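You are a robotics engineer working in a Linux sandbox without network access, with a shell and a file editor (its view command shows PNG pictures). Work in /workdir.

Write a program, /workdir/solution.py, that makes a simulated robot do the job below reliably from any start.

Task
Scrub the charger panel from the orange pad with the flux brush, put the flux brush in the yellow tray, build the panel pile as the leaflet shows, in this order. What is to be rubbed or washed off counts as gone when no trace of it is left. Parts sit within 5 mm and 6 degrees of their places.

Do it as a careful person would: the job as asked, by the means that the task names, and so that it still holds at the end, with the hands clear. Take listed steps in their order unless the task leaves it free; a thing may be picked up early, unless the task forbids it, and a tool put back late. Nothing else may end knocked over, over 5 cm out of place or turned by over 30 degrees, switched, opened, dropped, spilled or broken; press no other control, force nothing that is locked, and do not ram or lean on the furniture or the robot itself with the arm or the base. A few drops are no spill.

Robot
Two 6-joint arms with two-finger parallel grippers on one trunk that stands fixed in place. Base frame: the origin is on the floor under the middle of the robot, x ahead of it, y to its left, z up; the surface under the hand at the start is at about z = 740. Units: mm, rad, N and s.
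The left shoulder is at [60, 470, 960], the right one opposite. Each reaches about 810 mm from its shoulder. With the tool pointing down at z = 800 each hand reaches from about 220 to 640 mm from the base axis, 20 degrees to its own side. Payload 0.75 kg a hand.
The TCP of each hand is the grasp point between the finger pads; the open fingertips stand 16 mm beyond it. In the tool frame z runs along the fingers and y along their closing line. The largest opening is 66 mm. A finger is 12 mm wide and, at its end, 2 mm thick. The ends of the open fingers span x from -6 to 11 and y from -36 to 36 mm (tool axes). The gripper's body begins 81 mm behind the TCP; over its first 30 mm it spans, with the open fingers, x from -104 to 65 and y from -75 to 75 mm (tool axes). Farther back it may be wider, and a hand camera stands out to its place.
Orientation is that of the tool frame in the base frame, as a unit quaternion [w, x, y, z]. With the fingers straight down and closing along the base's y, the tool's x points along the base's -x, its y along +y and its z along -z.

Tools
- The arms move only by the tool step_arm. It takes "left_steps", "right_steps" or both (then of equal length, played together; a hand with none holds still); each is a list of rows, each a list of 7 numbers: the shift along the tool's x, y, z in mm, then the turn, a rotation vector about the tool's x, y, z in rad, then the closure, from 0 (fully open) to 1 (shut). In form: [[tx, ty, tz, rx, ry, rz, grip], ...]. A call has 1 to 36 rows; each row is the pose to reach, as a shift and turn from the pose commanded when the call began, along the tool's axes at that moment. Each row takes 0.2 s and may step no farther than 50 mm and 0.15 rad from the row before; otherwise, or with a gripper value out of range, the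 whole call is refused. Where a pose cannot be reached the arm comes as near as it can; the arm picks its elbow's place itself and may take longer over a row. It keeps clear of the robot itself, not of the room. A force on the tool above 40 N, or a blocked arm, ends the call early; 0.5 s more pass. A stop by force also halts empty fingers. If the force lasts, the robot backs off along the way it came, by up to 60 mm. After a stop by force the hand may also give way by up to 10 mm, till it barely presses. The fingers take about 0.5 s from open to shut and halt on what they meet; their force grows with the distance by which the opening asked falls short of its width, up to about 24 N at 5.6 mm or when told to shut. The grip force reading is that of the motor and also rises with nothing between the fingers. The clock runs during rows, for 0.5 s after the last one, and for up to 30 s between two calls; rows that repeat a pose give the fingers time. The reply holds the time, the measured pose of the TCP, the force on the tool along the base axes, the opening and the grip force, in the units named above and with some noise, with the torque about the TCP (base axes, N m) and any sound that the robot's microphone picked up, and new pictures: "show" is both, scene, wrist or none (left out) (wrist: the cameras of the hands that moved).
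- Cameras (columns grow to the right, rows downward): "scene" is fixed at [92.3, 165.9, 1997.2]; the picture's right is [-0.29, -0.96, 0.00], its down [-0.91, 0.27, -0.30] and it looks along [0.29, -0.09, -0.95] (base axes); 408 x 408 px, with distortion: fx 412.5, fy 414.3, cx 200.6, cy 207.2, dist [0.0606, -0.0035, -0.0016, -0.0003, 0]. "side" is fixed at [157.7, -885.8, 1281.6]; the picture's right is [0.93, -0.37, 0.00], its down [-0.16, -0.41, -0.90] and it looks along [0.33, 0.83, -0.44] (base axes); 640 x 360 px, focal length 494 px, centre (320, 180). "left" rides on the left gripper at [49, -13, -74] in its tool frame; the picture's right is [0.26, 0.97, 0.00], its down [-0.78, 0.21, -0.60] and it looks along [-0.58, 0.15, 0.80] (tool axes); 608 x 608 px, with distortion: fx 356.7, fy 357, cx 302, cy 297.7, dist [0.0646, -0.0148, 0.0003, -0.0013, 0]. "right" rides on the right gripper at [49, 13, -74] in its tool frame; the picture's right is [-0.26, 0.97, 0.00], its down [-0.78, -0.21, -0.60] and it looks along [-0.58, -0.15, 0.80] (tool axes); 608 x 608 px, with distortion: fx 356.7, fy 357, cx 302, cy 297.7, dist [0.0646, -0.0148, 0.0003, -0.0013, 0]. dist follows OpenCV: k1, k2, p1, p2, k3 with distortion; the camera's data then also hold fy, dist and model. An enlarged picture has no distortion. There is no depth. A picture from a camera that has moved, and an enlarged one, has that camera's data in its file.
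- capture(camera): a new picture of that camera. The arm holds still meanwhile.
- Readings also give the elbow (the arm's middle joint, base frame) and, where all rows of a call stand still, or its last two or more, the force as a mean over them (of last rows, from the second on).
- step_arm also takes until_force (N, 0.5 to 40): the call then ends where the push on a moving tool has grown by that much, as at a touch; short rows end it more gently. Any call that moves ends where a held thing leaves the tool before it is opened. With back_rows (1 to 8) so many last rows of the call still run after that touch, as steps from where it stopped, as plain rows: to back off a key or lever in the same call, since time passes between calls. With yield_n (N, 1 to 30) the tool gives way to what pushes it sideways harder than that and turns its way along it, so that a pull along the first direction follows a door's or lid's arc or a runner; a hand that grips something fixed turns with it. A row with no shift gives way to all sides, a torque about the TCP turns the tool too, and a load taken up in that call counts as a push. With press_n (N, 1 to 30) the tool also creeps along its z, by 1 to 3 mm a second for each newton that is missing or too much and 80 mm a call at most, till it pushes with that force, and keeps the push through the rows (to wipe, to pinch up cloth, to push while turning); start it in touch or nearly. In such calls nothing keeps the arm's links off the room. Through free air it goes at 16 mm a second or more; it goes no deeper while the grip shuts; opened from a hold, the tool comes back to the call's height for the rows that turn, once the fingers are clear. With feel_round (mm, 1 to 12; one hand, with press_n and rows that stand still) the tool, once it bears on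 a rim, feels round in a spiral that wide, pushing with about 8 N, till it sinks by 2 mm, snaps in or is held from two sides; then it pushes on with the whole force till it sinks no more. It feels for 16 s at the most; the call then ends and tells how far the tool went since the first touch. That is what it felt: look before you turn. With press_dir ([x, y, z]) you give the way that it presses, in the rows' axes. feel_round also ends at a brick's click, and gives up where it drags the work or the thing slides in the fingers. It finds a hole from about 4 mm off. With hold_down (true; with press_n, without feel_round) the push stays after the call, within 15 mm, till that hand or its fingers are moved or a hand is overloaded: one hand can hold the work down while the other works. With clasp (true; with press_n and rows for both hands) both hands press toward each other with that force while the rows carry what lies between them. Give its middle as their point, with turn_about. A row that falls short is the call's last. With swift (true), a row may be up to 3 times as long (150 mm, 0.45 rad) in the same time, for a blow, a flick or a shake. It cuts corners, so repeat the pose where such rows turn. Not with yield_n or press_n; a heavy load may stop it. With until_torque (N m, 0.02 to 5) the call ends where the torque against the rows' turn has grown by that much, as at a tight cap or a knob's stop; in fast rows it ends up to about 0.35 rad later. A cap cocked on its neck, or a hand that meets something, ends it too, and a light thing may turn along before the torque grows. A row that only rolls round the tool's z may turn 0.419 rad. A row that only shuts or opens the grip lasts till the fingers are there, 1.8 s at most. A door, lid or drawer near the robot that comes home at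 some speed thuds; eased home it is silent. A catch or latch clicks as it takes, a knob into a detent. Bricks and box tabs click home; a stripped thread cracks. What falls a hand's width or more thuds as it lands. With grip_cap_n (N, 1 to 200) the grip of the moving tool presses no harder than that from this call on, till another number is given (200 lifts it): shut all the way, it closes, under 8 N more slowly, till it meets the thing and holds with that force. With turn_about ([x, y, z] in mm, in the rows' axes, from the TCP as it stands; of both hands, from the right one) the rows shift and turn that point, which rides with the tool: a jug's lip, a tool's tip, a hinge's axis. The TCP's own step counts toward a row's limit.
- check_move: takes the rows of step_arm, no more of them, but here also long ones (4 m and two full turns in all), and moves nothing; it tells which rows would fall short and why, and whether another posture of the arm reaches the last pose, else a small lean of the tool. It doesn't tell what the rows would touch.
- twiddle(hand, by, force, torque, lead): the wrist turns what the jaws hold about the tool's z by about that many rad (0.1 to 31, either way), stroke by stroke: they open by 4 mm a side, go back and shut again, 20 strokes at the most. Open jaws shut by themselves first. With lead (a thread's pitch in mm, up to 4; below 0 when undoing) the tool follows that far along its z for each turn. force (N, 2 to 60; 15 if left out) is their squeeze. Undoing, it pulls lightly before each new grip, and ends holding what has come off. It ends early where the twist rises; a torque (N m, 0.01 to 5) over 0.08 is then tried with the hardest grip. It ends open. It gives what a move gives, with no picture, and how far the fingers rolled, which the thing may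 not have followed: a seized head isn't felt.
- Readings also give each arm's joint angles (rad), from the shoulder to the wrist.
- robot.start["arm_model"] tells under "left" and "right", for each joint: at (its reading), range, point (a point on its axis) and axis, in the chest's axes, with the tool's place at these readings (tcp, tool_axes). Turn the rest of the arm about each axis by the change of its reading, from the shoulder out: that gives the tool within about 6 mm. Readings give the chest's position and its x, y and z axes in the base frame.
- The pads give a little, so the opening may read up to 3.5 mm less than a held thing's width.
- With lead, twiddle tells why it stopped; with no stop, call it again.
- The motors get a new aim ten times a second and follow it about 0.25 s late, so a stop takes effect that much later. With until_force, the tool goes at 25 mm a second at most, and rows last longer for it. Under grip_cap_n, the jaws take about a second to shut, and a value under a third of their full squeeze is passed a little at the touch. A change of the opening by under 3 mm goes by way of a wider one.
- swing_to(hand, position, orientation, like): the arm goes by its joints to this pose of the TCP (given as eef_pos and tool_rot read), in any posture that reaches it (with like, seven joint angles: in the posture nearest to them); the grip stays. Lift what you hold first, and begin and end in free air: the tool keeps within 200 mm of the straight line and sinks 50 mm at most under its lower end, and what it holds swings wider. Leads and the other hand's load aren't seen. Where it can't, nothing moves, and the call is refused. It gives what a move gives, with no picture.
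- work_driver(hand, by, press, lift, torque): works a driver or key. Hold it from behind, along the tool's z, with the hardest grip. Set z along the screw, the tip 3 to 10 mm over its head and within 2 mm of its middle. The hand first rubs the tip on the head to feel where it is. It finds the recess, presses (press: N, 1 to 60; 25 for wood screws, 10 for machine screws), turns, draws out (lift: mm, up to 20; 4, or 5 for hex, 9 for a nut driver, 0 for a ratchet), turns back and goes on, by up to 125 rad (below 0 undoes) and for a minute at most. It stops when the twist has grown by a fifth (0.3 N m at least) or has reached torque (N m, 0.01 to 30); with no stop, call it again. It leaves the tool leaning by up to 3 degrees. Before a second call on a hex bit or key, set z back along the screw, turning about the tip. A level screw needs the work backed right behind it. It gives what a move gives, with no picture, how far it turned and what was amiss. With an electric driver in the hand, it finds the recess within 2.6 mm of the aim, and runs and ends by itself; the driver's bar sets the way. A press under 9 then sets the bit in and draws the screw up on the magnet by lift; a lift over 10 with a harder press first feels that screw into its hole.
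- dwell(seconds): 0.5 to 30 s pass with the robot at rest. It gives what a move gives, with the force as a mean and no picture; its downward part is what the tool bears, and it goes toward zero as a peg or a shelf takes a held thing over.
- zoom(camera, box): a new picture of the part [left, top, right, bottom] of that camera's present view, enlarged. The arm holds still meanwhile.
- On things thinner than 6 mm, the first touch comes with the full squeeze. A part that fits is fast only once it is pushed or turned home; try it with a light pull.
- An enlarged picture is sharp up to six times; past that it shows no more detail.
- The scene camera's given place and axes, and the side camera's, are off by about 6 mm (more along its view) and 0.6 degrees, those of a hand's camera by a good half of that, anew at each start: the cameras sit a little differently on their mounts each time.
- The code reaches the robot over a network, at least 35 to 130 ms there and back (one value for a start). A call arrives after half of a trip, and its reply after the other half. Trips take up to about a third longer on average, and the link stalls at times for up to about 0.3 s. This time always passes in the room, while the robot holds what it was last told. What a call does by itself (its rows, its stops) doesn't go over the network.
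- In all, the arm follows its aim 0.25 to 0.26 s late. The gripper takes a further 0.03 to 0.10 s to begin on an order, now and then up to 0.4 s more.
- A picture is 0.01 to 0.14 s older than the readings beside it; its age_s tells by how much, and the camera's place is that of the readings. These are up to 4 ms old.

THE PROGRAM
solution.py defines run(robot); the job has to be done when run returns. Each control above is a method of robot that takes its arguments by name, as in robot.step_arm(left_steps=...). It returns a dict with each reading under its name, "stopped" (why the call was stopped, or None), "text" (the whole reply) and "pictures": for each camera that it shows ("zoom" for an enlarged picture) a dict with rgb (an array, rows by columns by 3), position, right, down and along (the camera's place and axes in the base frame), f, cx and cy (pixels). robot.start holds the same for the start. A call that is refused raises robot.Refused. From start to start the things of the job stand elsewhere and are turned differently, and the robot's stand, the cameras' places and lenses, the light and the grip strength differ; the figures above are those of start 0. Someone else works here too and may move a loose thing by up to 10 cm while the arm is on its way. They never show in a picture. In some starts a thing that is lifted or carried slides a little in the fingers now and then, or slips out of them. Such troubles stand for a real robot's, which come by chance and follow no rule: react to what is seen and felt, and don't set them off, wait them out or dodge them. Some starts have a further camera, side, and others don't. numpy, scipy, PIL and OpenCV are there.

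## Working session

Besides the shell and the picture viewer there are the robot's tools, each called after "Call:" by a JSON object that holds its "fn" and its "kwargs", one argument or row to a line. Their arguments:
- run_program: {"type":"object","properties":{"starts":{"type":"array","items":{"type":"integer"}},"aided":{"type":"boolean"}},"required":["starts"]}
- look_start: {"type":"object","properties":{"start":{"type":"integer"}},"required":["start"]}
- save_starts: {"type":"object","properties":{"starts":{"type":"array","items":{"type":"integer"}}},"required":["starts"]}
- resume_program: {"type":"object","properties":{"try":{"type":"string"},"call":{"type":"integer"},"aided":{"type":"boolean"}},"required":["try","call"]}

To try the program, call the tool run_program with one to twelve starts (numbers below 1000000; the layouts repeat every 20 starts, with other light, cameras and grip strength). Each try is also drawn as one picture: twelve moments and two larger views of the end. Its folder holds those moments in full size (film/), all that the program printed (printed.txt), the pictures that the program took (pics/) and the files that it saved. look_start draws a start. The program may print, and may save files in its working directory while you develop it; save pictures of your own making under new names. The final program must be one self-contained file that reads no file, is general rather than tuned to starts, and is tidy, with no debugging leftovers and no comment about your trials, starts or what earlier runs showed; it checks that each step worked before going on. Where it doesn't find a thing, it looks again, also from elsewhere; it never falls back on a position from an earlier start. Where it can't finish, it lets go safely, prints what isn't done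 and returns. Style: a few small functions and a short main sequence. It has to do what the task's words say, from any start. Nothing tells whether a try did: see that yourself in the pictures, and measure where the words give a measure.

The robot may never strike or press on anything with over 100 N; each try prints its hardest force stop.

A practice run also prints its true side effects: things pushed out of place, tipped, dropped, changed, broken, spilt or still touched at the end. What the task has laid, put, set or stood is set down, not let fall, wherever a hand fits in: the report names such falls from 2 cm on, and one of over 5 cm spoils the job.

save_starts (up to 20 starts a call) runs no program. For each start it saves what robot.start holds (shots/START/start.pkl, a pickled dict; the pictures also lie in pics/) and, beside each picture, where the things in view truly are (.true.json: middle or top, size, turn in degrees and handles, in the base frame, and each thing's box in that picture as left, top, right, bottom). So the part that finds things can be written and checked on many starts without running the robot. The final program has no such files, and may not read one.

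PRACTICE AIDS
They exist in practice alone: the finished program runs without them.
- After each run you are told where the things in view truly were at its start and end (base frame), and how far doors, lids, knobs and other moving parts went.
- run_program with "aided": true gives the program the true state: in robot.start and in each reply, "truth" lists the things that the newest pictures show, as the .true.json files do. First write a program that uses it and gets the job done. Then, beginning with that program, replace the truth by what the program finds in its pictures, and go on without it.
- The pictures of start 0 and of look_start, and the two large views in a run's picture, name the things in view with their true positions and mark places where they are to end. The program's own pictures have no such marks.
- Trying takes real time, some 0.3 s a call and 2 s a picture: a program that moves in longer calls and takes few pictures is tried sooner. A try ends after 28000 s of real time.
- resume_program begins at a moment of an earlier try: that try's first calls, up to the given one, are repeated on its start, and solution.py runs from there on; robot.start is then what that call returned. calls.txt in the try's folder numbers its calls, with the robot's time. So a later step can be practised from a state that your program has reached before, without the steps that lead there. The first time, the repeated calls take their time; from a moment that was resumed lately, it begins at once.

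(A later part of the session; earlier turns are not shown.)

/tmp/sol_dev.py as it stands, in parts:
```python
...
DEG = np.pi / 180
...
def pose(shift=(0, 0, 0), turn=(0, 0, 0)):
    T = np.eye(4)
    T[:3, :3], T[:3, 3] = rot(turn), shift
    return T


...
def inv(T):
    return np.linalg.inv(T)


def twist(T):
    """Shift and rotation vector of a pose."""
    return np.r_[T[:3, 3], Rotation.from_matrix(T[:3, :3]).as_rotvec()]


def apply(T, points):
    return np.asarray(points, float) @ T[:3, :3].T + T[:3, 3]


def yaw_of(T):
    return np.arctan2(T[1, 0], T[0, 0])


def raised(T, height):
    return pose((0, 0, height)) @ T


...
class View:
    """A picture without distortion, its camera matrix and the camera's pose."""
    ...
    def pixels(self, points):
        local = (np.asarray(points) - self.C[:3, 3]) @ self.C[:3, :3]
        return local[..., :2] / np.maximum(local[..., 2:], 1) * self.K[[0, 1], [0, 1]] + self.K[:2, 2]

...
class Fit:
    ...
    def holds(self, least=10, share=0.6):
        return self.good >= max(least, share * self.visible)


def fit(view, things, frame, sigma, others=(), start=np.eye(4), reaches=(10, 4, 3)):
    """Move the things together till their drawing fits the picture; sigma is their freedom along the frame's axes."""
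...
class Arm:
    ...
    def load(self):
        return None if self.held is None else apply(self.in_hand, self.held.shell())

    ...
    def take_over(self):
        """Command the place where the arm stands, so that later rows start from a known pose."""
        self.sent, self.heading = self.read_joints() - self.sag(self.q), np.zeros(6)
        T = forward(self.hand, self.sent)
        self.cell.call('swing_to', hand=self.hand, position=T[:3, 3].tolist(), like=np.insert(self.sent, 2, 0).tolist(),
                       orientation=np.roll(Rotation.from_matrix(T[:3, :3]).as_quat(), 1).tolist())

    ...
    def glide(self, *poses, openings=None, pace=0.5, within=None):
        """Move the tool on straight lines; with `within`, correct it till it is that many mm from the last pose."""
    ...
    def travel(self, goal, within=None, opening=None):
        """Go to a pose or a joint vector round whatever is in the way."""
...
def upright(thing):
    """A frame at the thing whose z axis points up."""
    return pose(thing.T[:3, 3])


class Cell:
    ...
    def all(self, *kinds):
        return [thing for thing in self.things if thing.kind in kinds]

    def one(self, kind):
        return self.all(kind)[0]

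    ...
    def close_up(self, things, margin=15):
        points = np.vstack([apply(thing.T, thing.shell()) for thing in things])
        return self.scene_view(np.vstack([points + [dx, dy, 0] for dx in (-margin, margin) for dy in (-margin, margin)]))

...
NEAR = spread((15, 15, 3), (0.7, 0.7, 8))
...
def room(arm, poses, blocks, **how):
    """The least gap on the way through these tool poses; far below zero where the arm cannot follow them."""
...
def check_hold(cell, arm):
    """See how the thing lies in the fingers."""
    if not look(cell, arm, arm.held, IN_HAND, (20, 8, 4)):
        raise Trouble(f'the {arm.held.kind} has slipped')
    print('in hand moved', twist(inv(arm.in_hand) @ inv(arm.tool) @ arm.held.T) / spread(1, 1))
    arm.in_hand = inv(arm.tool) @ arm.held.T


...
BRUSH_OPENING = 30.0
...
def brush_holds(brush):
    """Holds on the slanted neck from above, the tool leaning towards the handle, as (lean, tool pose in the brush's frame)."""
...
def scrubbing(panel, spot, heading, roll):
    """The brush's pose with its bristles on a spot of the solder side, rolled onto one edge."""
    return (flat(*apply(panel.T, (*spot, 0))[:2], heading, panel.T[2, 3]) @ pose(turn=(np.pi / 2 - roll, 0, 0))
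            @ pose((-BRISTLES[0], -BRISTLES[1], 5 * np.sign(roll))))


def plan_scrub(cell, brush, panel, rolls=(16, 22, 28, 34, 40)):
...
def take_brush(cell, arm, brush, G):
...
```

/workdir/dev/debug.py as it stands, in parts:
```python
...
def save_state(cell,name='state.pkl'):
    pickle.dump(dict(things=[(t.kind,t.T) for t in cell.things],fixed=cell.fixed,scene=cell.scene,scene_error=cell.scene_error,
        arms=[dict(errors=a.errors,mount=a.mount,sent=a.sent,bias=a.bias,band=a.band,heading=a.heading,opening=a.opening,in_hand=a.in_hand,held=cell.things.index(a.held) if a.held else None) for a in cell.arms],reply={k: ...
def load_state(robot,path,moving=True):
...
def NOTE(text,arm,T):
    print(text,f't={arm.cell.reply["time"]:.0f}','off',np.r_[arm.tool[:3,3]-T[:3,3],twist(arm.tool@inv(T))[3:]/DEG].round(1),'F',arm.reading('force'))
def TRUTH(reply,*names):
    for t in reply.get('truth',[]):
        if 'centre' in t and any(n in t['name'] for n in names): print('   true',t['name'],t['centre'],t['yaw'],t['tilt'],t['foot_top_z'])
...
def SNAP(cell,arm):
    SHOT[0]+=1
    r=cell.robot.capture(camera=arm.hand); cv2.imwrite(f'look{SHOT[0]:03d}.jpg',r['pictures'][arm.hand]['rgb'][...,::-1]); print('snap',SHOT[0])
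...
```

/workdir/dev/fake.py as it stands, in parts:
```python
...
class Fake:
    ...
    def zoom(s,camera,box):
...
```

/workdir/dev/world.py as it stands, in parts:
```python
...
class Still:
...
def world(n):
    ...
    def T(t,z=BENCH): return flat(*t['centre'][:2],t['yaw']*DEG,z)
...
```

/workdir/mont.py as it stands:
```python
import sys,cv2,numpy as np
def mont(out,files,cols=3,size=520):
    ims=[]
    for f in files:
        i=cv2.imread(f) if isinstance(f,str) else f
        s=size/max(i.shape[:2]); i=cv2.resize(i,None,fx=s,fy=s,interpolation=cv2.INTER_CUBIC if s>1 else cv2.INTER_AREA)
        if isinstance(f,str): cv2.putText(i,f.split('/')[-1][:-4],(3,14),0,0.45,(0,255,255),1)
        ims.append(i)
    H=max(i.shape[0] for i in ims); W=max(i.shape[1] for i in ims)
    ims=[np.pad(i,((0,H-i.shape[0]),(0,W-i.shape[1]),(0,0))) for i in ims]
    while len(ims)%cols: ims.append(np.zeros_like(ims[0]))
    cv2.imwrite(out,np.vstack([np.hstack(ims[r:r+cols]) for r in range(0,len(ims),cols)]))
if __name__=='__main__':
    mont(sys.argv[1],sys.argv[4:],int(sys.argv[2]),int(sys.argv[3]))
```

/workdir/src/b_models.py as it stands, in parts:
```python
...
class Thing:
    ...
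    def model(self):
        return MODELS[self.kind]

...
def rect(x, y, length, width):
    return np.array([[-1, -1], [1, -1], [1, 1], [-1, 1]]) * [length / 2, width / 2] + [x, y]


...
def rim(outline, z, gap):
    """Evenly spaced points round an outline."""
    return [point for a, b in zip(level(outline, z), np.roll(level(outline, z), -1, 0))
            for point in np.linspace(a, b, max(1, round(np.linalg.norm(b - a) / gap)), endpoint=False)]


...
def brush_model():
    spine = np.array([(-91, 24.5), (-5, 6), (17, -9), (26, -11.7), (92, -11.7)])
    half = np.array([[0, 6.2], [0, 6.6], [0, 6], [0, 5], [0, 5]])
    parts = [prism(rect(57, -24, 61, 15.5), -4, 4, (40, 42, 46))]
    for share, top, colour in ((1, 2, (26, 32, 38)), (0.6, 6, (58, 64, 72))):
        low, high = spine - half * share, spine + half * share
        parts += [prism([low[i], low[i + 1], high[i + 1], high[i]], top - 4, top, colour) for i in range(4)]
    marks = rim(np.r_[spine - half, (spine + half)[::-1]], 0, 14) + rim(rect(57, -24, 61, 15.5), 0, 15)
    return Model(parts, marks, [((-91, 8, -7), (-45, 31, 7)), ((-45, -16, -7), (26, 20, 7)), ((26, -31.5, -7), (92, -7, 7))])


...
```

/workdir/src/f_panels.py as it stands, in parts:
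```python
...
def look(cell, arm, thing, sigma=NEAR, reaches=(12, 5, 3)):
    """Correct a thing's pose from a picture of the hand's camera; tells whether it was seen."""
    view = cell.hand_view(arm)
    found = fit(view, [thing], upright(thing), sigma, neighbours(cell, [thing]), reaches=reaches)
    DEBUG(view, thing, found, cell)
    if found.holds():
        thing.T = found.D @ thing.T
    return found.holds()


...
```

```bash
cd /workdir; cat src/g_plates.py src/h_brush.py dev/debug.py dev/x5.py dev/world.py dev/fake.py build.sh
```

```text
# ---------------------------------------------------------------- plates pinched at an edge

@dataclass
class Pinch:
    point: tuple         # where the fingers cross the edge, in the thing's frame
    inward: tuple        # the way from there into the plate
    span: float          # how far off the opposite support is
    depth: float

    def edge(self, T):
        """A frame on the edge of the plate lying at T: x into the plate, z up."""
        normal = T[:3, 2] * np.sign(T[2, 2])
        return axes(apply(T, self.point), normal, np.cross(normal, T[:3, :3] @ self.inward))

    def hold(self, side, angle=0.0):
        tips = np.add(self.point, np.multiply(self.inward, self.depth))
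        return axes(tips, rot(UP * angle) @ self.inward, UP * side) @ pose((-2.5, 0, -16))


def hinged(pinch, tilt, drop=0.0):
    """The edge's pose in its frame when the plate is tilted about its opposite support, which lies `drop` lower."""
    return pose((pinch.span, 0, -drop), (0, tilt, 0)) @ pose((-pinch.span, 0, drop))


def laying(pinch, G, goal, tilt, steep, height):
    """Tool poses that bring the far edge down first, then lower the near edge on the lower finger and draw out."""
    E = pinch.edge(goal)
    local = inv(E) @ goal @ G
    depth = apply(local, (2.5, 0, 16))[0]
    down = E @ hinged(pinch, tilt) @ local
    last = E @ pose((10, 0, 3), (0, steep, 0)) @ pose((-depth, 0, WIDE / 2)) @ local
    way = E[:3, 0]
    return [raised(down, height), down, last, pose(-16 * way + UP) @ last, pose(-40 * way + 50 * UP) @ last]


def best_laying(cell, arm, thing, pinch, G, goal, blocks):
    """The flattest way to lay a plate at its goal that leaves the arm room, as (cost, tilt, steep)."""
    best, height = (np.inf, 0, 0), clear_height(cell, goal)
    for tilt in np.arange(10, 41, 5) * DEG:
        above, down = laying(pinch, G, goal, tilt, tilt, height)[:2]
        first = room(arm, [above, down], blocks, opening=0, skip=3)
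        if first < 5:
            continue
        for steep in tilt + np.arange(0, 25, 6) * DEG:
            last, out, away = laying(pinch, G, goal, tilt, steep, height)[2:]
            gap = min(first, room(arm, [down, *between(down, last, 30, 0.2), out, away], blocks, opening=WIDE, skip=4) + 4)
            if gap >= 5 and steep > 21 * DEG:
                best = min(best, ((tilt + steep) / DEG / 3 + 2 * max(14 - gap, 0), tilt, steep))
        if tilt / DEG / 1.5 > best[0]:
            break
    return best


def lay(cell, arm, pinch, goal, tilt, steep, measure):
    """Lay the pinched plate at the goal; measure() corrects its pose in the fingers."""
    def poses():
        return laying(pinch, inv(arm.in_hand), goal, tilt, steep, clear_height(cell, goal))

    arm.travel(poses()[0])
    measure(cell, arm)
    above, down, last, out, away = poses()
    arm.glide(raised(above, -12), pace=0.3, within=1.0)
    NOTE('above', arm, raised(above, -12))
    for T in between(raised(above, -12), raised(down, 1), 22):
        arm.glide(T, pace=0.15)
        NOTE('down', arm, T)
    arm.held.T, arm.held = goal, None
    way = between(down, last, 4, 0.02)
    arm.glide(*way, openings=np.minimum(np.linspace(4, 1.3 * WIDE, len(way)), WIDE), pace=0.15)
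    NOTE('last', arm, last)
    SNAP(cell, arm)
    arm.glide(out, pace=0.1)
    arm.glide(away, pace=0.4)


# ---------------------------------------------------------------- sheets

SHEET_OPENING = 26.0


def sheet_goals(T):
    """The poses in which a sheet lies the same as at T."""
    return [T @ pose(turn=turn) for turn in np.vstack([np.zeros(3), np.eye(3) * np.pi])]


def drawing_out(sheet, G):
    """Tool poses from above the standing sheet to the pinch, and up out of the rack."""
    return [sheet.T @ pose((0, way, 0)) @ G for way in (45, 0, 58)]


def plan_sheet(cell, sheet, goal):
    plans = []
    for arm in cell.arms:
        blocks = cell.blocks(arm, [sheet])
        for x, angle, side in itertools.product((0, -22, 22, -44, 44), np.array([0, -20, 20, -38, 38]) * DEG, (1, -1)):
            pinch = Pinch((x, 93, 0), (0, -1, 0), 172, 22)
            G, cost = pinch.hold(side, angle), abs(x) / 10 + abs(angle) * 10
            if cost + 12 > min([plan[0] for plan in plans], default=np.inf) or room(arm, drawing_out(sheet, G), blocks, opening=SHEET_OPENING) < 5:
                continue
            for T in sheet_goals(goal):
                more, tilt, steep = best_laying(cell, arm, sheet, pinch, G, T, blocks)
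                plans.append((cost + more, arm, pinch, G, T, tilt, steep))
    best = min(plans, key=lambda plan: plan[0], default=[np.inf])
    if best[0] == np.inf:
        raise Trouble(f'no way to bring the {sheet.kind} to the carrier')
    return best[1:]


def measure_sheet(cell, arm):
    """See from above how the sheet lies in the fingers."""
    sheet = arm.held
    view = cell.close_up([sheet])
    found = fit(view, [sheet], sheet.T, spread((12, 12, 0.4), (0.3, 0.3, 6)), neighbours(cell, [sheet]), reaches=(16, 6, 3))
    DEBUG(view, sheet, found, cell)
    if not found.holds(8, 0.5):
        raise Trouble(f'the {sheet.kind} has slipped')
    sheet.T = found.D @ sheet.T
    arm.in_hand = inv(arm.tool) @ sheet.T


def move_sheet(cell, sheet, goal):
    arm, pinch, G, goal, tilt, steep = plan_sheet(cell, sheet, goal)
    print(arm.hand, pinch, G[:3, 2], tilt / DEG, steep / DEG)
    arm.travel(raised(drawing_out(sheet, G)[0], 25), opening=SHEET_OPENING)
    look(cell, arm, sheet, spread((3, 3, 1), (0.5, 0.5, 1)))
    above, at, up = drawing_out(sheet, G)
    arm.glide(above, within=1.5)
    arm.glide(at, pace=0.25, within=1.5)
    NOTE('at sheet', arm, at)
    grasp(arm, sheet, -3, 6)
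    NOTE('shut', arm, at)
    SNAP(cell, arm)
    arm.glide(up, pace=0.2)
    NOTE('up', arm, up)
    SNAP(cell, arm)
    lay(cell, arm, pinch, goal, tilt, steep, measure_sheet)

# ---------------------------------------------------------------- the brush

BRUSH_OPENING = 30.0
BRISTLES = (57, -31.8)


def brush_holds(brush):
    """Holds on the slanted neck from above, the tool leaning towards the handle, as (lean, tool pose in the brush's frame)."""
    up, across = np.sign(brush.T[2, 2]), np.array([0.56, 0.83, 0])
    for lean, side in itertools.product(np.array([0, 15, 30]) * DEG, (1, -1)):
        z = rot(-across * lean * up) @ (-UP * up)
        tips = np.array([7, -2, 0]) + z * (5.3 - 6 * np.sin(lean)) / np.cos(lean)
        yield lean, axes(tips, z, across * side) @ pose((-2.5, 0, -16))


def scrubbing(panel, spot, heading, roll):
    """The brush's pose with its bristles on a spot of the solder side, rolled onto one edge."""
    return (flat(*apply(panel.T, (*spot, 0))[:2], heading, panel.T[2, 3]) @ pose(turn=(np.pi / 2 - roll, 0, 0))
            @ pose((-BRISTLES[0], -BRISTLES[1], 5 * np.sign(roll))))


def plan_scrub(cell, brush, panel, rolls=(16, 22, 28, 34, 40)):
    plans, up = [], np.sign(brush.T[2, 2])
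    for arm in cell.arms:
        blocks = cell.blocks(arm, [brush])
        for lean, G in brush_holds(brush):
            if room(arm, [brush.T @ G, raised(brush.T @ G, 40)], blocks, opening=BRUSH_OPENING, skip=3) < 4:
                continue
            handle = apply(inv(G), [(-91, 18, 0), (-91, 30, 0), (-50, 10, 0)])
            for heading, roll in itertools.product(yaw_of(panel.T) + np.arange(0, 360, 15) * DEG, np.array(rolls) * DEG * up):
                poses = [scrubbing(panel, spot, heading, roll) @ G for spot in ((-55, -25), (55, -25), (55, 35), (-55, 35))]
                gap = room(arm, poses + [raised(poses[-1], 40)], blocks, opening=12, load=handle, skip=3)
                if gap > 6:
                    cost = abs(roll) / DEG + 20 * abs(np.cos(heading - yaw_of(panel.T))) + lean * 8 + max(16 - gap, 0) + 10 * (G[0, 0] < 0)
                    plans.append((cost, arm, G, heading, roll))
    if not plans:
        raise Trouble('no way to bring the brush to the panel')
    return min(plans, key=lambda plan: plan[0])[1:]


def take_brush(cell, arm, brush, G):
    arm.travel(backed(brush.T @ G, 110), opening=BRUSH_OPENING)
    expect(cell, arm, brush)
    arm.glide(raised(brush.T @ G, 22), within=2)
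    expect(cell, arm, brush)
    arm.glide(raised(brush.T @ G, 13), pace=0.2, within=1.2)
    arm.glide(brush.T @ G, pace=0.15)
    NOTE('at brush', arm, brush.T @ G)
    grasp(arm, brush, 5, 18)
    arm.glide(raised(arm.tool, 40), pace=0.25)
    check_hold(cell, arm)


import pickle, time, traceback
np.set_printoptions(precision=2, suppress=True, linewidth=170)
def truth_errors(cell, truth):
    names={'panel':'charger panel','carrier':'panel carrier','brush':'flux brush','tray':'yellow tray','pad':'orange pad','holder':'sheet holder','separator':'separator sheet','cover':'cardboard cover','leaflet':'leaflet'}
    out=[]
    for t in cell.things:
        c=[u for u in truth if u['name']==names[t.kind] and 'centre' in u]
        if c:
            u=min(c,key=lambda u:np.linalg.norm(u['centre'][:2]-t.T[:2,3]))
            out.append(f"{t.kind[:4]} {np.round(t.T[:2,3]-u['centre'][:2],1)} {(yaw_of(t.T)/DEG-u['yaw']+180)%360-180:.1f}")
    print('; '.join(out))
def save_state(cell,name='state.pkl'):
    pickle.dump(dict(things=[(t.kind,t.T) for t in cell.things],fixed=cell.fixed,scene=cell.scene,scene_error=cell.scene_error,
        arms=[dict(errors=a.errors,mount=a.mount,sent=a.sent,bias=a.bias,band=a.band,heading=a.heading,opening=a.opening,in_hand=a.in_hand,held=cell.things.index(a.held) if a.held else None) for a in cell.arms],reply={k:v for k,v in cell.reply.items() if k!='pictures'}),open(name,'wb'))
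def load_state(robot,path,moving=True):
    s=pickle.load(open(path,'rb'))
    robot.start.setdefault('pictures',{})
    for k in ('scene','left','right'): robot.start['pictures'].setdefault(k,s['scene'])
    cell=Cell(robot); cell.things=[Thing(*t) for t in s['things']]; cell.fixed=s['fixed']; cell.scene=s['scene']; cell.scene_error=s['scene_error']
    for a,d in zip(cell.arms,s['arms']):
        for k,v in d.items():
            if moving or k in('errors','mount'): setattr(a,k,v)
        if a.held is not None: a.held=cell.things[a.held]
    return cell
SHOT=[0]
def overlay(view,things):
    drawn,owner=draw(view,things); im=view.rgb.copy()
    e=cv2.Canny(drawn,60,120)>0; im[e]=(im[e]*0.4+np.array([255,0,255])*0.6); return im
def DEBUG(view,thing,found,cell):
    SHOT[0]+=1
    T=found.D@thing.T; d=np.r_[T[:3,3]-thing.T[:3,3],twist(found.D)[3:]/DEG]
    print(f'look {SHOT[0]} {thing.kind} {found.good}/{found.visible}',d.round(1))
    cv2.imwrite(f'look{SHOT[0]:03d}.jpg',overlay(view,moved([thing],found.D))[...,::-1])
    pickle.dump((view.rgb,view.K,view.C,view.hidden,thing.kind,thing.T,[(t.kind,t.T) for t in cell.things if t is not thing]),open(f'look{SHOT[0]:03d}.pkl','wb'))
def NOTE(text,arm,T):
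    print(text,f't={arm.cell.reply["time"]:.0f}','off',np.r_[arm.tool[:3,3]-T[:3,3],twist(arm.tool@inv(T))[3:]/DEG].round(1),'F',arm.reading('force'))
def TRUTH(reply,*names):
    for t in reply.get('truth',[]):
        if 'centre' in t and any(n in t['name'] for n in names): print('   true',t['name'],t['centre'],t['yaw'],t['tilt'],t['foot_top_z'])
def LOG(arm,q,off):
    print('  err',((arm.q-q)*1000).round(1),'cmd-read',((arm.sent-arm.read_joints()+arm.sag(arm.q))*1000).round(1),'head',arm.heading.astype(int),np.linalg.norm(off[:3]).round(1))
def SNAP(cell,arm):
    SHOT[0]+=1
    r=cell.robot.capture(camera=arm.hand); cv2.imwrite(f'look{SHOT[0]:03d}.jpg',r['pictures'][arm.hand]['rgb'][...,::-1]); print('snap',SHOT[0])
def pile_truth(cell):
    r=cell.robot.zoom(camera='scene',box=[60,60,340,340]); ts=[t for t in r.get('truth',[]) if 'centre' in t]
    c=[t for t in ts if t['name']=='panel carrier']
    if not c: return
    C=flat(*c[0]['centre'][:2],c[0]['yaw']*DEG)
    print('   TRUE carrier',c[0]['centre'],c[0]['yaw'],[(t['name'][:4],apply(inv(C),t['centre']).round(1).tolist(),t['yaw']-c[0]['yaw'],t['tilt']) for t in ts if t is not c[0] and np.linalg.norm(np.subtract(t['centre'],c[0]['centre'])[:2])<130])
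def run(robot):
    cell=load_state(robot,'/workdir/runs/009_start0/state.pkl'); arm=cell.arms[0]
    for a in cell.arms: a.take_over()
    C=cell.one('carrier').T
    for xy,y in (((509,246),45),((647,261),-45)):
        panel=min(cell.all('panel'),key=lambda p:np.linalg.norm(p.T[:2,3]-xy)); goal=C@pose((0,y,FLOOR))
        cost,hold=best_hold(hold_rooms(cell,arm,panel,panel.T),hold_rooms(cell,arm,panel,goal)); print(cost,hold.G[:3,2:].T)
        take_panel(cell,arm,panel,hold); set_panel(cell,arm,hold,goal); pile_truth(cell)
    save_state(cell)
    print('STATE at',cell.reply['time'])
    move_sheet(cell,cell.one('separator'),C@pose((0,0,FLOOR+PANEL+1))); pile_truth(cell)
    save_state(cell,'state2.pkl')
import sys, json, glob
sys.path.insert(0,'/workdir/dev')
from fake import *
class Still:
    class Refused(Exception): pass
    def __init__(s,n):
        s.start=pickle.load(open(f'/workdir/shots/{n}/start.pkl','rb'))
def set_q(cell,arm,q):
    cell.reply[f'{arm.hand}_joint angles']=np.insert(q-arm.errors[:6],2,0); arm.sent=q
def world(n):
    r=Still(n); cell=Cell(r); cell.reply=dict(r.start)
    for a in cell.arms: set_q(cell,a,PARKED)
    seen=[]
    for f in glob.glob(f'/workdir/shots/{n}/pics/*.true.json'):
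        for t in json.load(open(f))['things']:
            if 'centre' in t and not any(u['name']==t['name'] and u['centre']==t['centre'] for u in seen): seen.append(t)
    def T(t,z=BENCH): return flat(*t['centre'][:2],t['yaw']*DEG,z)
    for t in seen:
        nm=t['name']
        if nm=='charger panel': cell.things.append(Thing('panel',T(t) if t['tilt']<90 else T(t)@raised(PARTS_DOWN,PAD)))
        if nm=='panel carrier': cell.things.append(Thing('carrier',T(t)))
        if nm=='flux brush': cell.things.append(Thing('brush',T(t)@ON_ITS_SIDE))
        if nm=='yellow tray': cell.things.append(Thing('tray',T(t)))
        if nm=='orange pad': cell.things.append(Thing('pad',T(t)))
        if nm=='leaflet': cell.things.append(Thing('leaflet',T(t)@LEANING))
        if nm=='cardboard cover': cell.things+=place(RACK,flat(*t['centre'][:2],(t['yaw']-90)*DEG)@pose((40,0,0)))
    if not cell.all('pad'):
        p=[t for t in cell.all('panel') if t.T[2,2]<0][0]; cell.things.append(Thing('pad',flat(*p.T[:2,3],yaw_of(p.T))))
    middle=np.mean([t.T[:2,3] for t in cell.all('panel','carrier')],axis=0)
    if not cell.all('tray'): cell.things.append(Thing('tray',flat(middle[0]+60,middle[1]-470,-90*DEG)))
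    if not cell.all('leaflet'): cell.things.append(Thing('leaflet',flat(middle[0]+275,middle[1]-60,-90*DEG)@LEANING))
    left = cell.one('holder').T[1, 3] + 150
    cell.fixed += [((middle[0], left, 0), (2000, 2000, 2000)), ((middle[0] + 290, -2000, 1050), (2000, 2000, 2000))]
    return cell
if __name__=='__main__':
    for n in range(20):
        c=world(n)
        print(n,' '.join(f"{t.kind[:2]}{'v' if t.kind=='panel' and t.T[2,2]<0 else ''}({t.T[0,3]:.0f},{t.T[1,3]:.0f},{yaw_of(t.T)/DEG:.0f})" for k in ('carrier','panel','brush','holder') for t in c.all(k)))
import pickle, sys, numpy as np, cv2, importlib.util, subprocess
subprocess.run('cd /workdir; cat src/[a-z]_*.py dev/debug.py > /tmp/sol_dev.py',shell=True)
sys.path.insert(0,'/tmp')
from sol_dev import *
import sol_dev as S
class Fake:
    class Refused(Exception): pass
    def __init__(s,n):
        d=pickle.load(open(f'/workdir/data/m{n}.pkl','rb')); s.d=d
        s.start=dict(d['start']); s.start.update(d['reply']); s.start['truth']=d['start']['truth']; s.n=0; s.shown=[]
    def zoom(s,camera,box):
        s.n+=1
        sc=s.start['pictures']['scene']; k=408/(box[2]-box[0])
        K=np.array([[sc['f']*k,0,(sc['cx']-box[0])*k],[0,sc['f']*k,(sc['cy']-box[1])*k],[0,0,1]])
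        out=None
        for t in [s.d['full']]+([t for _,t in s.d['tiles']] if k>1.3 else []):
            Kt=np.array([[t['f'],0,t['cx']],[0,t['f'],t['cy']],[0,0,1]]); H=K@np.linalg.inv(Kt)
            im=t['rgb']; r=t['f']/K[0,0]
            if r>1.2: im=cv2.GaussianBlur(im,(0,0),0.45*r)
            w=cv2.warpPerspective(im,H,(408,408),flags=cv2.INTER_CUBIC,borderMode=cv2.BORDER_REPLICATE)
            m=cv2.warpPerspective(np.ones((408,408),np.uint8),H,(408,408),flags=cv2.INTER_NEAREST)
            out=w if out is None else np.where(m[...,None]>0,w,out)
        s.shown.append(out)
        return dict(pictures=dict(zoom=dict(sc,rgb=out,f=K[0,0],fy=K[0,0],cx=K[0,2],cy=K[1,2],dist=[0]*5)))
def save(name,ims,cols=4,size=None):
    ims=[np.ascontiguousarray(i if i.ndim==3 else np.dstack([i]*3)).astype(np.uint8) for i in ims]
    size=size or max(i.shape[0] for i in ims)
    ims=[cv2.resize(i,(size,size),interpolation=cv2.INTER_AREA if i.shape[0]>size else cv2.INTER_LINEAR) for i in ims]
    while len(ims)%cols: ims.append(np.zeros_like(ims[0]))
    cv2.imwrite(name,np.vstack([np.hstack(ims[i:i+cols]) for i in range(0,len(ims),cols)])[...,::-1])
def overlay(view,things):
    drawn,owner=draw(view,things); im=view.rgb.copy()
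    e=cv2.Canny(drawn,60,120)>0; im[e]=(im[e]*0.4+np.array([255,0,255])*0.6); return im
#!/bin/sh
# build.sh [extra.py]: join src/*.py (and an experiment) into solution.py
cd /workdir; cat src/[a-z]_*.py $1 > solution.py
```

View /workdir/start0/pics/000_scene.png

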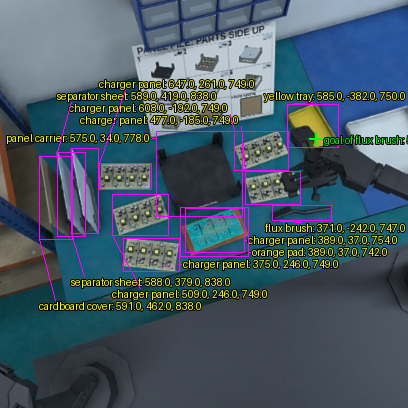

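```bash
cd /workdir; cat > dev/t4.py <<'E'
from world import *
for n in range(20):
    c=world(n); brush=c.one('brush'); panel=[p for p in c.all('panel') if p.T[2,2]<0][0]
    out=[]
    for arm in c.arms:
        blocks=c.blocks(arm,[brush])
        out.append([round(room(arm,[brush.T@G,raised(brush.T@G,40)],blocks,opening=BRUSH_OPENING,skip=3)) for lean,G in brush_holds(brush)])
    print(n,'brush',brush.T[:2,3].round(),round(yaw_of(brush.T)/DEG),'panel',panel.T[:2,3].round(),round(yaw_of(panel.T)/DEG),'carrier',c.one('carrier').T[:2,3].round(),'tray',c.one('tray').T[:2,3].round(),round(yaw_of(c.one('tray').T)/DEG),out)
E
cd dev; python t4.py; cat ../shots/0/pics/000_scene.true.json | python -c "
import json,sys
d=json.load(sys.stdin)
for t in d['things']: print(t)"
```

```text
0 brush [ 371. -242.] 96 panel [389.  37.] 95 carrier [575.  34.] tray [ 585. -382.] -83 [[-1000, -1000, -1000, -1000, -1000, -1000], [22, 9, 20, 15, 17, 17]]
1 brush [ 367. -262.] 90 panel [370.  33.] 90 carrier [598.  46.] tray [ 600. -373.] -76 [[-1000, -1000, -1000, -1000, -1000, -1000], [22, 8, 20, 14, 15, 17]]
2 brush [ 251. -192.] 90 panel [286.  70.] 94 carrier [480.  93.] tray [ 485. -358.] -90 [[-1000, -1000, -1000, -1000, -1000, -1000], [14, -1000, -1000, -1000, -1000, -1000]]
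3 brush [ 369. -303.] 103 panel [385. -81.] 88 carrier [584. -54.] tray [ 592. -498.] -90 [[-1000, -1000, -1000, -1000, -1000, -1000], [22, 14, 20, 20, 16, 17]]
4 brush [ 226. -330.] 79 panel [233.   0.] 92 carrier [418.   0.] tray [ 441. -448.] -90 [[-1000, -1000, -1000, -1000, -1000, -1000], [2, -1000, -1000, -1000, -1000, -1000]]
5 brush [ 257. -167.] 90 panel [290. 104.] 79 carrier [500. 104.] tray [ 465. -352.] -88 [[-1000, -1000, -1000, -1000, -1000, -1000], [19, -1000, 4, -1000, -1000, -1000]]
6 brush [ 357. -217.] 90 panel [389.  27.] 87 carrier [589.  41.] tray [ 496. -392.] -93 [[-1000, -1000, -1000, -1000, -1000, -1000], [22, 5, 20, 9, -1000, -1000]]
7 brush [ 362. -289.] 92 panel [388. -10.] 92 carrier [560.  -7.] tray [ 566. -444.] -90 [[-1000, -1000, -1000, -1000, -1000, -1000], [22, 9, 20, 17, 14, 17]]
8 brush [ 310. -171.] 89 panel [332.  99.] 99 carrier [557. 100.] tray [ 528. -329.] -90 [[-1000, -1000, -1000, -1000, -1000, -1000], [22, -1000, 20, -1000, -1000, -1000]]
9 brush [ 247. -269.] 90 panel [300.   2.] 78 carrier [517.  -7.] tray [ 482. -450.] -83 [[-1000, -1000, -1000, -1000, -1000, -1000], [10, -1000, -1000, -1000, -1000, -33]]
10 brush [ 302. -222.] 89 panel [350.  14.] 95 carrier [540.  40.] tray [ 483. -381.] -103 [[-1000, -1000, -1000, -1000, -1000, -1000], [22, -1000, 20, -1000, -1000, -1000]]
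11 brush [ 366. -367.] 94 panel [396. -87.] 86 carrier [592. -63.] tray [ 581. -509.] -90 [[-1000, -1000, -1000, -1000, -1000, -1000], [22, 14, 20, 20, 13, 17]]
12 brush [322. -85.] 90 panel [346. 132.] 83 carrier [548. 140.] tray [ 596. -299.] -88 [[-1000, -1000, -1000, -1000, -1000, -1000], [22, -1000, 20, -1000, -1000, -1000]]
13 brush [ 275. -313.] 97 panel [276. -27.] 90 carrier [481.  -3.] tray [ 537. -436.] -84 [[-1000, -1000, -1000, -1000, -1000, -1000], [22, 9, -1000, -1000, -1000, 4]]
14 brush [ 303. -201.] 92 panel [323.   3.] 93 carrier [555.  28.] tray [ 482. -370.] -97 [[-1000, -1000, -1000, -1000, -1000, -1000], [22, -1000, 20, 7, -1000, -1000]]
15 brush [ 272. -178.] 81 panel [305. 105.] 90 carrier [487.  99.] tray [ 484. -338.] -104 [[-1000, -1000, -1000, -1000, -1000, -1000], [22, -1000, 20, -3, -1000, -1000]]
16 brush [ 342. -208.] 89 panel [321.  56.] 92 carrier [540.  40.] tray [ 476. -394.] -81 [[-1000, -1000, -1000, -1000, -1000, -1000], [22, -1000, 20, 7, -1000, -1000]]
17 brush [ 259. -151.] 92 panel [297.  93.] 102 carrier [493.  96.] tray [ 520. -338.] -96 [[-1000, -1000, -1000, -1000, -1000, -1000], [20, -1000, 6, -1000, -1000, -1000]]
18 brush [ 303. -192.] 93 panel [364.  26.] 76 carrier [564.  55.] tray [ 580. -374.] -82 [[-1000, -1000, -1000, -1000, -1000, -1000], [22, -1000, 20, 7, -1000, -1000]]
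19 brush [ 251. -319.] 87 panel [288. -60.] 92 carrier [467. -56.] tray [ 518. -486.] -86 [[-1000, -1000, -1000, -1000, -1000, -1000], [15, 5, -1000, -1000, -1000, -1000]]
{'name': 'flux brush', 'centre': [371.0, -242.0, 747.0], 'size': [182.0, 14.0, 63.0], 'yaw': 96.0, 'tilt': 90, 'foot_top_z': [740.0, 754.0], 'box': [272, 205, 331, 220]}
{'name': 'charger panel', 'centre': [389.0, 37.0, 754.0], 'size': [160.0, 86.0, 18.0], 'yaw': 95.0, 'tilt': 180, 'foot_top_z': [745.0, 763.0], 'box': [185, 208, 244, 252]}
{'name': 'yellow tray', 'top': [585.0, -382.0, 744.0], 'size': [97.0, 232.0], 'yaw': -83.0}
{'name': 'panel carrier', 'centre': [575.0, 34.0, 778.0], 'size': [218.0, 204.0, 76.0], 'yaw': -89.0, 'tilt': 0, 'foot_top_z': [740.0, 816.0], 'box': [156, 131, 242, 216]}
{'name': 'charger panel', 'centre': [477.0, -185.0, 749.0], 'size': [160.0, 86.0, 18.0], 'yaw': 85.0, 'tilt': 0, 'foot_top_z': [740.0, 758.0], 'box': [245, 171, 300, 204]}
{'name': 'charger panel', 'centre': [608.0, -192.0, 749.0], 'size': [160.0, 86.0, 18.0], 'yaw': -86.0, 'tilt': 0, 'foot_top_z': [740.0, 758.0], 'box': [234, 131, 288, 170]}
{'name': 'separator sheet', 'centre': [588.0, 379.0, 838.0], 'size': [200.0, 186.0, 2.0], 'yaw': -2.0, 'tilt': 92, 'foot_top_z': [745.0, 931.0], 'box': [71, 148, 98, 233]}
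{'name': 'charger panel', 'centre': [375.0, 246.0, 749.0], 'size': [160.0, 86.0, 18.0], 'yaw': 67.0, 'tilt': 0, 'foot_top_z': [740.0, 758.0], 'box': [123, 238, 179, 271]}
{'name': 'charger panel', 'centre': [509.0, 246.0, 749.0], 'size': [160.0, 86.0, 18.0], 'yaw': -88.0, 'tilt': 0, 'foot_top_z': [740.0, 758.0], 'box': [112, 194, 168, 235]}
{'name': 'separator sheet', 'centre': [589.0, 419.0, 838.0], 'size': [200.0, 186.0, 2.0], 'yaw': -2.0, 'tilt': 92, 'foot_top_z': [745.0, 931.0], 'box': [57, 152, 85, 236]}
{'name': 'charger panel', 'centre': [647.0, 261.0, 749.0], 'size': [160.0, 86.0, 18.0], 'yaw': -106.0, 'tilt': 0, 'foot_top_z': [740.0, 758.0], 'box': [99, 163, 151, 189]}
{'name': 'cardboard cover', 'centre': [591.0, 462.0, 838.0], 'size': [200.0, 186.0, 4.0], 'yaw': -2.0, 'tilt': 90, 'foot_top_z': [745.0, 931.0], 'box': [39, 156, 72, 239]}
{'name': 'orange pad', 'centre': [389.0, 37.0, 742.0], 'size': [190.0, 100.0, 5.0], 'yaw': -87.0, 'tilt': 0, 'foot_top_z': [740.0, 745.0], 'box': [180, 207, 248, 256]}
{'name': 'yellow tray', 'centre': [585.0, -382.0, 750.0], 'size': [105.0, 240.0, 20.0], 'yaw': -83.0, 'tilt': 0, 'foot_top_z': [740.0, 760.0], 'box': [287, 104, 338, 147]}
```

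```bash
cd /workdir; python - <<'E'
import pickle
s=pickle.load(open('shots/0/start.pkl','rb'))
for j in s['arm_model']['right']['joints'] if 'joints' in s['arm_model']['right'] else s['arm_model']['right'].items(): print(j)
E
cat > dev/x6.py <<'E'
def shot(cell,things,name):
    view=cell.close_up(things,5); cv2.imwrite(name,view.rgb[...,::-1]); pickle.dump((view.rgb,view.K,view.C,view.hidden,things[0].T),open(name[:-4]+'.pkl','wb'))
def run(robot):
    cell=load_state(robot,'/workdir/runs/009_start0/state.pkl')
    for a in cell.arms: a.take_over()
    brush=cell.one('brush'); panel=[p for p in cell.all('panel') if p.T[2,2]<0][0]
    shot(cell,[panel],'dirt0.png')
    arm,G,heading,roll=plan_scrub(cell,brush,panel); print(arm.hand,heading/DEG,roll/DEG,G)
    take_brush(cell,arm,brush,G)
    SNAP(cell,arm)
    save_state(cell); print('STATE at',cell.reply['time'])
    def at(spot,h): return raised(scrubbing(panel,spot,heading,roll),h)@inv(arm.in_hand)
    arm.travel(at((0,5),45)); check_hold(cell,arm)
    SNAP(cell,arm)
    arm.glide(at((0,5),8),pace=0.3,within=1.0); NOTE('hover',arm,at((0,5),8))
    SNAP(cell,arm)
    for h in (4,2,0,-2,-4):
        arm.glide(at((0,5),h),pace=0.1); NOTE(f'h{h}',arm,at((0,5),h)); TRUTH(robot.zoom(camera='scene',box=[150,180,280,310]),'brush')
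    SNAP(cell,arm)
    arm.glide(at((0,25),-4),pace=0.1); NOTE('end',arm,at((0,25),-4))
    SNAP(cell,arm)
    arm.glide(at((0,25),45),pace=0.3); check_hold(cell,arm)
    arm.glide(pose((0,-150,30))@arm.tool)
    shot(cell,[panel],'dirt1.png'); TRUTH(robot.zoom(camera='scene',box=[170,200,250,280]),'panel')
E
cat dev/debug.py dev/x6.py > /tmp/x.py; ./build.sh /tmp/x.py
```

```text
('at', [0.73286, 0.22689, 0.0, 1.47009, 0.0, 1.46224, 0.72833])
('range', [[-3.05433, 3.05433], [-1.81514, 1.22173], [0.0, 0.0], [0.03491, 3.10669], [-3.05433, 3.05433], [-1.8326, 2.19911], [-3.05433, 3.05433]])
('point', [[60.0, -470.0, -48.0], [60.0, -470.0, 0.0], [60.0, -470.0, 0.0], [153.3, -386.0, 278.9], [300.8, -253.3, 253.7], [374.5, -186.9, 241.1], [373.1, -188.2, 136.4]])
('axis', [[0.0, 0.0, 1.0], [-0.669, 0.7432, 0.0], [0.0, 0.0, 0.0], [-0.669, 0.7432, 0.0], [0.7373, 0.6637, -0.1259], [-0.669, 0.7433, 0.0001], [-0.0132, -0.0118, -0.9998]])
('slides', [False, False, False, False, False, False, False])
('tcp', [371.9, -189.3, 41.4])
('tool_axes', [[-0.9999, -0.0038, 0.0124], [-0.0039, 0.9999, -0.0117], [-0.0124, -0.0118, -0.9999]])
```

Call:
{"fn": "resume_program", "kwargs": {
  "try": "009_start0",
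  "call": 43,
  "aided": true
}}

```text
start 0: the program crashed; ended at 125 s after 8 calls; force stops 0; side effects: none; picture: runs/015_start0/film.png
truly, at the start (base frame, mm): flux brush middle [371.0, -242.0, 747.0], turned 96.0 degrees; charger panel middle [389.0, 37.0, 754.0], turned 95.0 degrees; yellow tray top [585.0, -382.0, 744.0], turned -83.0 degrees; panel carrier middle [575.0, 34.0, 778.0], turned -89.0 degrees; charger panel middle [477.0, -185.0, 749.0], turned 85.0 degrees; charger panel middle [608.0, -192.0, 749.0], turned -86.0 degrees; separator sheet middle [588.0, 379.0, 838.0], turned -2.0 degrees; charger panel middle [375.0, 246.0, 749.0], turned 67.0 degrees; charger panel middle [509.0, 246.0, 749.0], turned -88.0 degrees; separator sheet middle [589.0, 419.0, 838.0], turned -2.0 degrees; charger panel middle [647.0, 261.0, 749.0], turned -106.0 degrees; cardboard cover middle [591.0, 462.0, 838.0], turned -2.0 degrees; orange pad middle [389.0, 37.0, 742.0], turned -87.0 degrees; yellow tray middle [585.0, -382.0, 750.0], turned -83.0 degrees
truly, at the end (base frame, mm): flux brush middle [371.0, -242.0, 747.0], turned 96.0 degrees; charger panel middle [389.0, 37.0, 754.0], turned 95.0 degrees; yellow tray top [585.0, -382.0, 744.0], turned -83.0 degrees; panel carrier middle [575.0, 34.0, 778.0], turned -89.0 degrees; charger panel middle [477.0, -185.0, 749.0], turned 85.0 degrees; charger panel middle [608.0, -192.0, 749.0], turned -86.0 degrees; separator sheet middle [588.0, 379.0, 838.0], turned -2.0 degrees; charger panel middle [375.0, 246.0, 749.0], turned 67.0 degrees; charger panel middle [509.0, 246.0, 749.0], turned -88.0 degrees; separator sheet middle [589.0, 419.0, 838.0], turned -2.0 degrees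; charger panel middle [647.0, 261.0, 749.0], turned -106.0 degrees; cardboard cover middle [591.0, 462.0, 838.0], turned -2.0 degrees; yellow tray middle [585.0, -382.0, 750.0], turned -83.0 degrees; orange pad middle [389.0, 37.0, 742.0], turned -87.0 degrees; white tray middle [498.0, -595.0, 752.0], turned -90.0 degrees
right 364.9445178285005 16.0 [[ 0.8  -0.56  0.21  2.39]
 [-0.54 -0.83 -0.14  1.11]
 [ 0.26  0.   -0.97 11.06]
 [ 0.    0.    0.    1.  ]]
look 1 brush 17/23 [-0.4 -0.4  1.6  0.1 -0.   0.5]
look 2 brush 14/25 [ 0.3 -0.9  2.7  0.2 -0.2 -0.6]
Traceback (most recent call last):
  File "solution.py", line 1282, in run
    take_brush(cell,arm,brush,G)
    ~~~~~~~~~~^^^^^^^^^^^^^^^^^^
  File "solution.py", line 1215, in take_brush
    expect(cell, arm, brush)
    ~~~~~~^^^^^^^^^^^^^^^^^^
  File "solution.py", line 944, in expect
    raise Trouble(f'the {thing.kind} is not where it was')
<run_path>.Trouble: the brush is not where it was
```

```bash
cd /workdir; ls runs/015_start0 runs/015_start0/pics; python mont.py /tmp/m.png 3 500 runs/015_start0/dirt0.png runs/015_start0/look001.jpg runs/015_start0/look002.jpg
```

```text
runs/015_start0:
calls.txt
dirt0.pkl
dirt0.png
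film
film.png
look001.jpg
look001.pkl
look002.jpg
look002.pkl
pics
printed.txt
solution.py

runs/015_start0/pics:
064_zoom.json
064_zoom.png
068_right.json
068_right.png
070_right.json
070_right.png
```

View /tmp/m.png

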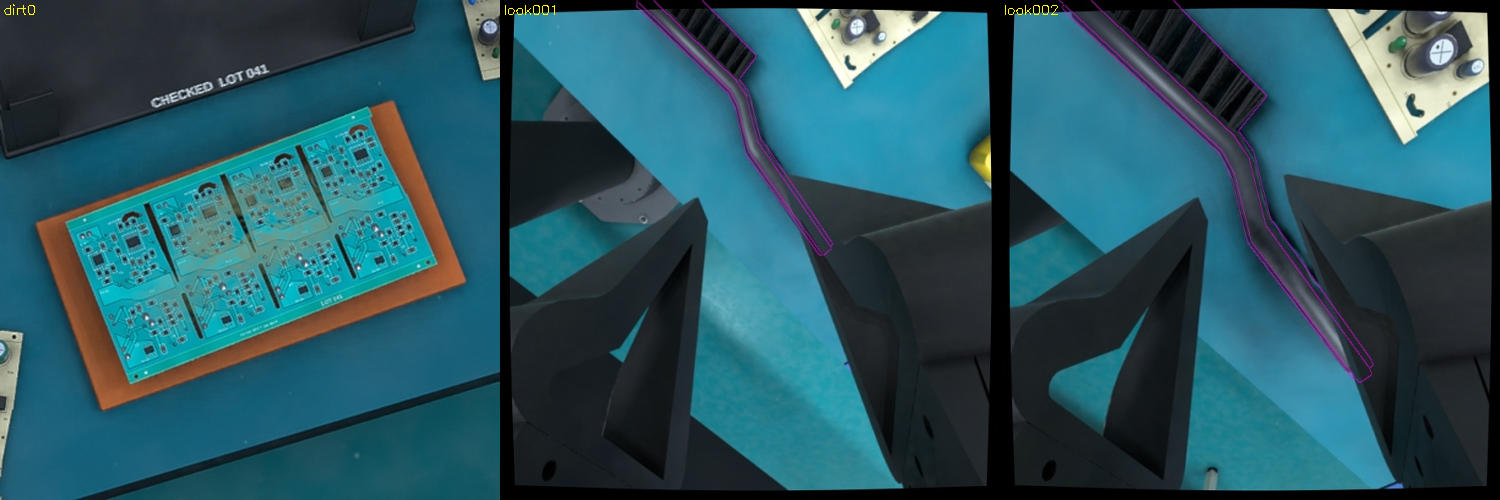

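```bash
cd /workdir/dev; cat > t5.py <<'E'
from fake import *
def load(f):
    rgb,K,C,hidden,kind,T,others=pickle.load(open(f,'rb')); return View(rgb,K,C,hidden),Thing(kind,T),[Thing(*o) for o in others]
def ortho(view,T,xr,yr,z=0,step=0.25):
    xs,ys=np.meshgrid(np.arange(*xr,step),np.arange(yr[1],yr[0],-step))
    px=view.pixels(apply(T,np.dstack([xs,ys,np.full_like(xs,z)]).reshape(-1,3))).reshape(*xs.shape,2).astype(np.float32)
    return cv2.remap(view.rgb,px,None,cv2.INTER_CUBIC)
if __name__=='__main__':
    ims=[]
    for k in (1,2):
        v,t,o=load(f'../runs/015_start0/look00{k}.pkl')
        f=fit(v,[t],upright(t),NEAR,reaches=(12,5,3)); T=f.D@t.T
        im=ortho(v,T,(-100,100),(-40,40),0,0.2); im=(255*(im/255)**0.55).astype(np.uint8)
        for x in range(-100,100,10): cv2.line(im,(int((x+100)*5),0),(int((x+100)*5),8 if x else 20),(255,0,0),1)
        for y in range(-40,40,10): cv2.line(im,(0,int((40-y)*5)),(8 if y else 20,int((40-y)*5)),(255,0,0),1)
        for m in t.model.marks: cv2.circle(im,(int((m[0]+100)*5),int((40-m[1])*5)),2,(255,0,255),-1)
        ims.append(im); print(apply(inv(T),v.C[:3,3]))
    cv2.imwrite('/tmp/m.png',np.vstack(ims)[...,::-1])
E
python t5.py
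```

```text
[ -3.13  -9.83 197.66]
[ 19.89 -25.32 113.53]
```

View /tmp/m.png

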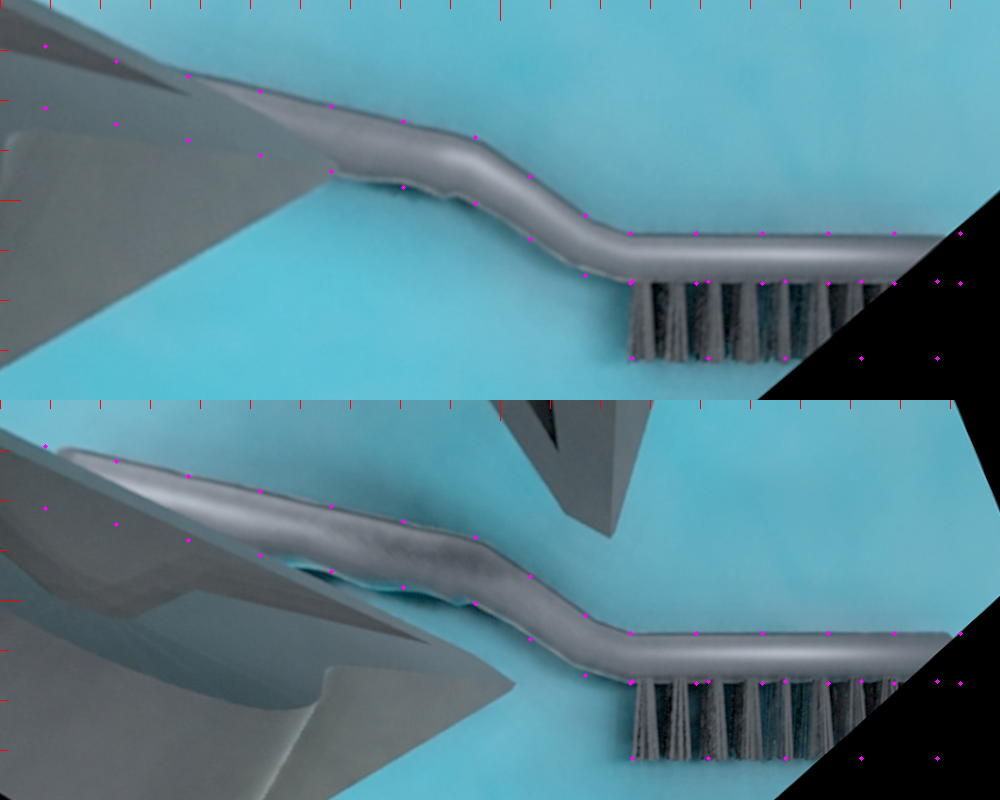

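```bash
cd /workdir; python - <<'E'
s=open('src/b_models.py').read()
s=s.replace("""    marks = rim(np.r_[spine - half, (spine + half)[::-1]], 0, 14) + rim(rect(57, -24, 61, 15.5), 0, 15)
""","""    bristles = [(26.3, -21), (26.3, -32), (87.5, -32), (87.5, -21), (92, -16)]
    marks = rim(np.r_[(spine - half)[:3], bristles, (spine + half)[::-1]], 0, 10)
""")
open('src/b_models.py','w').write(s)
s=open('src/f_panels.py').read()
s=s.replace("""    if found.holds():
        thing.T = found.D @ thing.T
    return found.holds()""","""    if found.holds(10, 0.5):
        thing.T = found.D @ thing.T
    return found.holds(10, 0.5)""")
open('src/f_panels.py','w').write(s)
E
cd dev; python - <<'E'
from t5 import *
for k in (1,2):
    v,t,o=load(f'../runs/015_start0/look00{k}.pkl')
    f=fit(v,[t],upright(t),NEAR,reaches=(12,5,3)); print(f.good,f.visible,twist(inv(t.T)@f.D@t.T))
E
cd ..; ./build.sh /tmp/x.py
```

```text
23 23 [-0.43  0.46  1.72  0.   -0.    0.01]
22 25 [-0.28 -0.27  2.37 -0.   -0.   -0.01]
```

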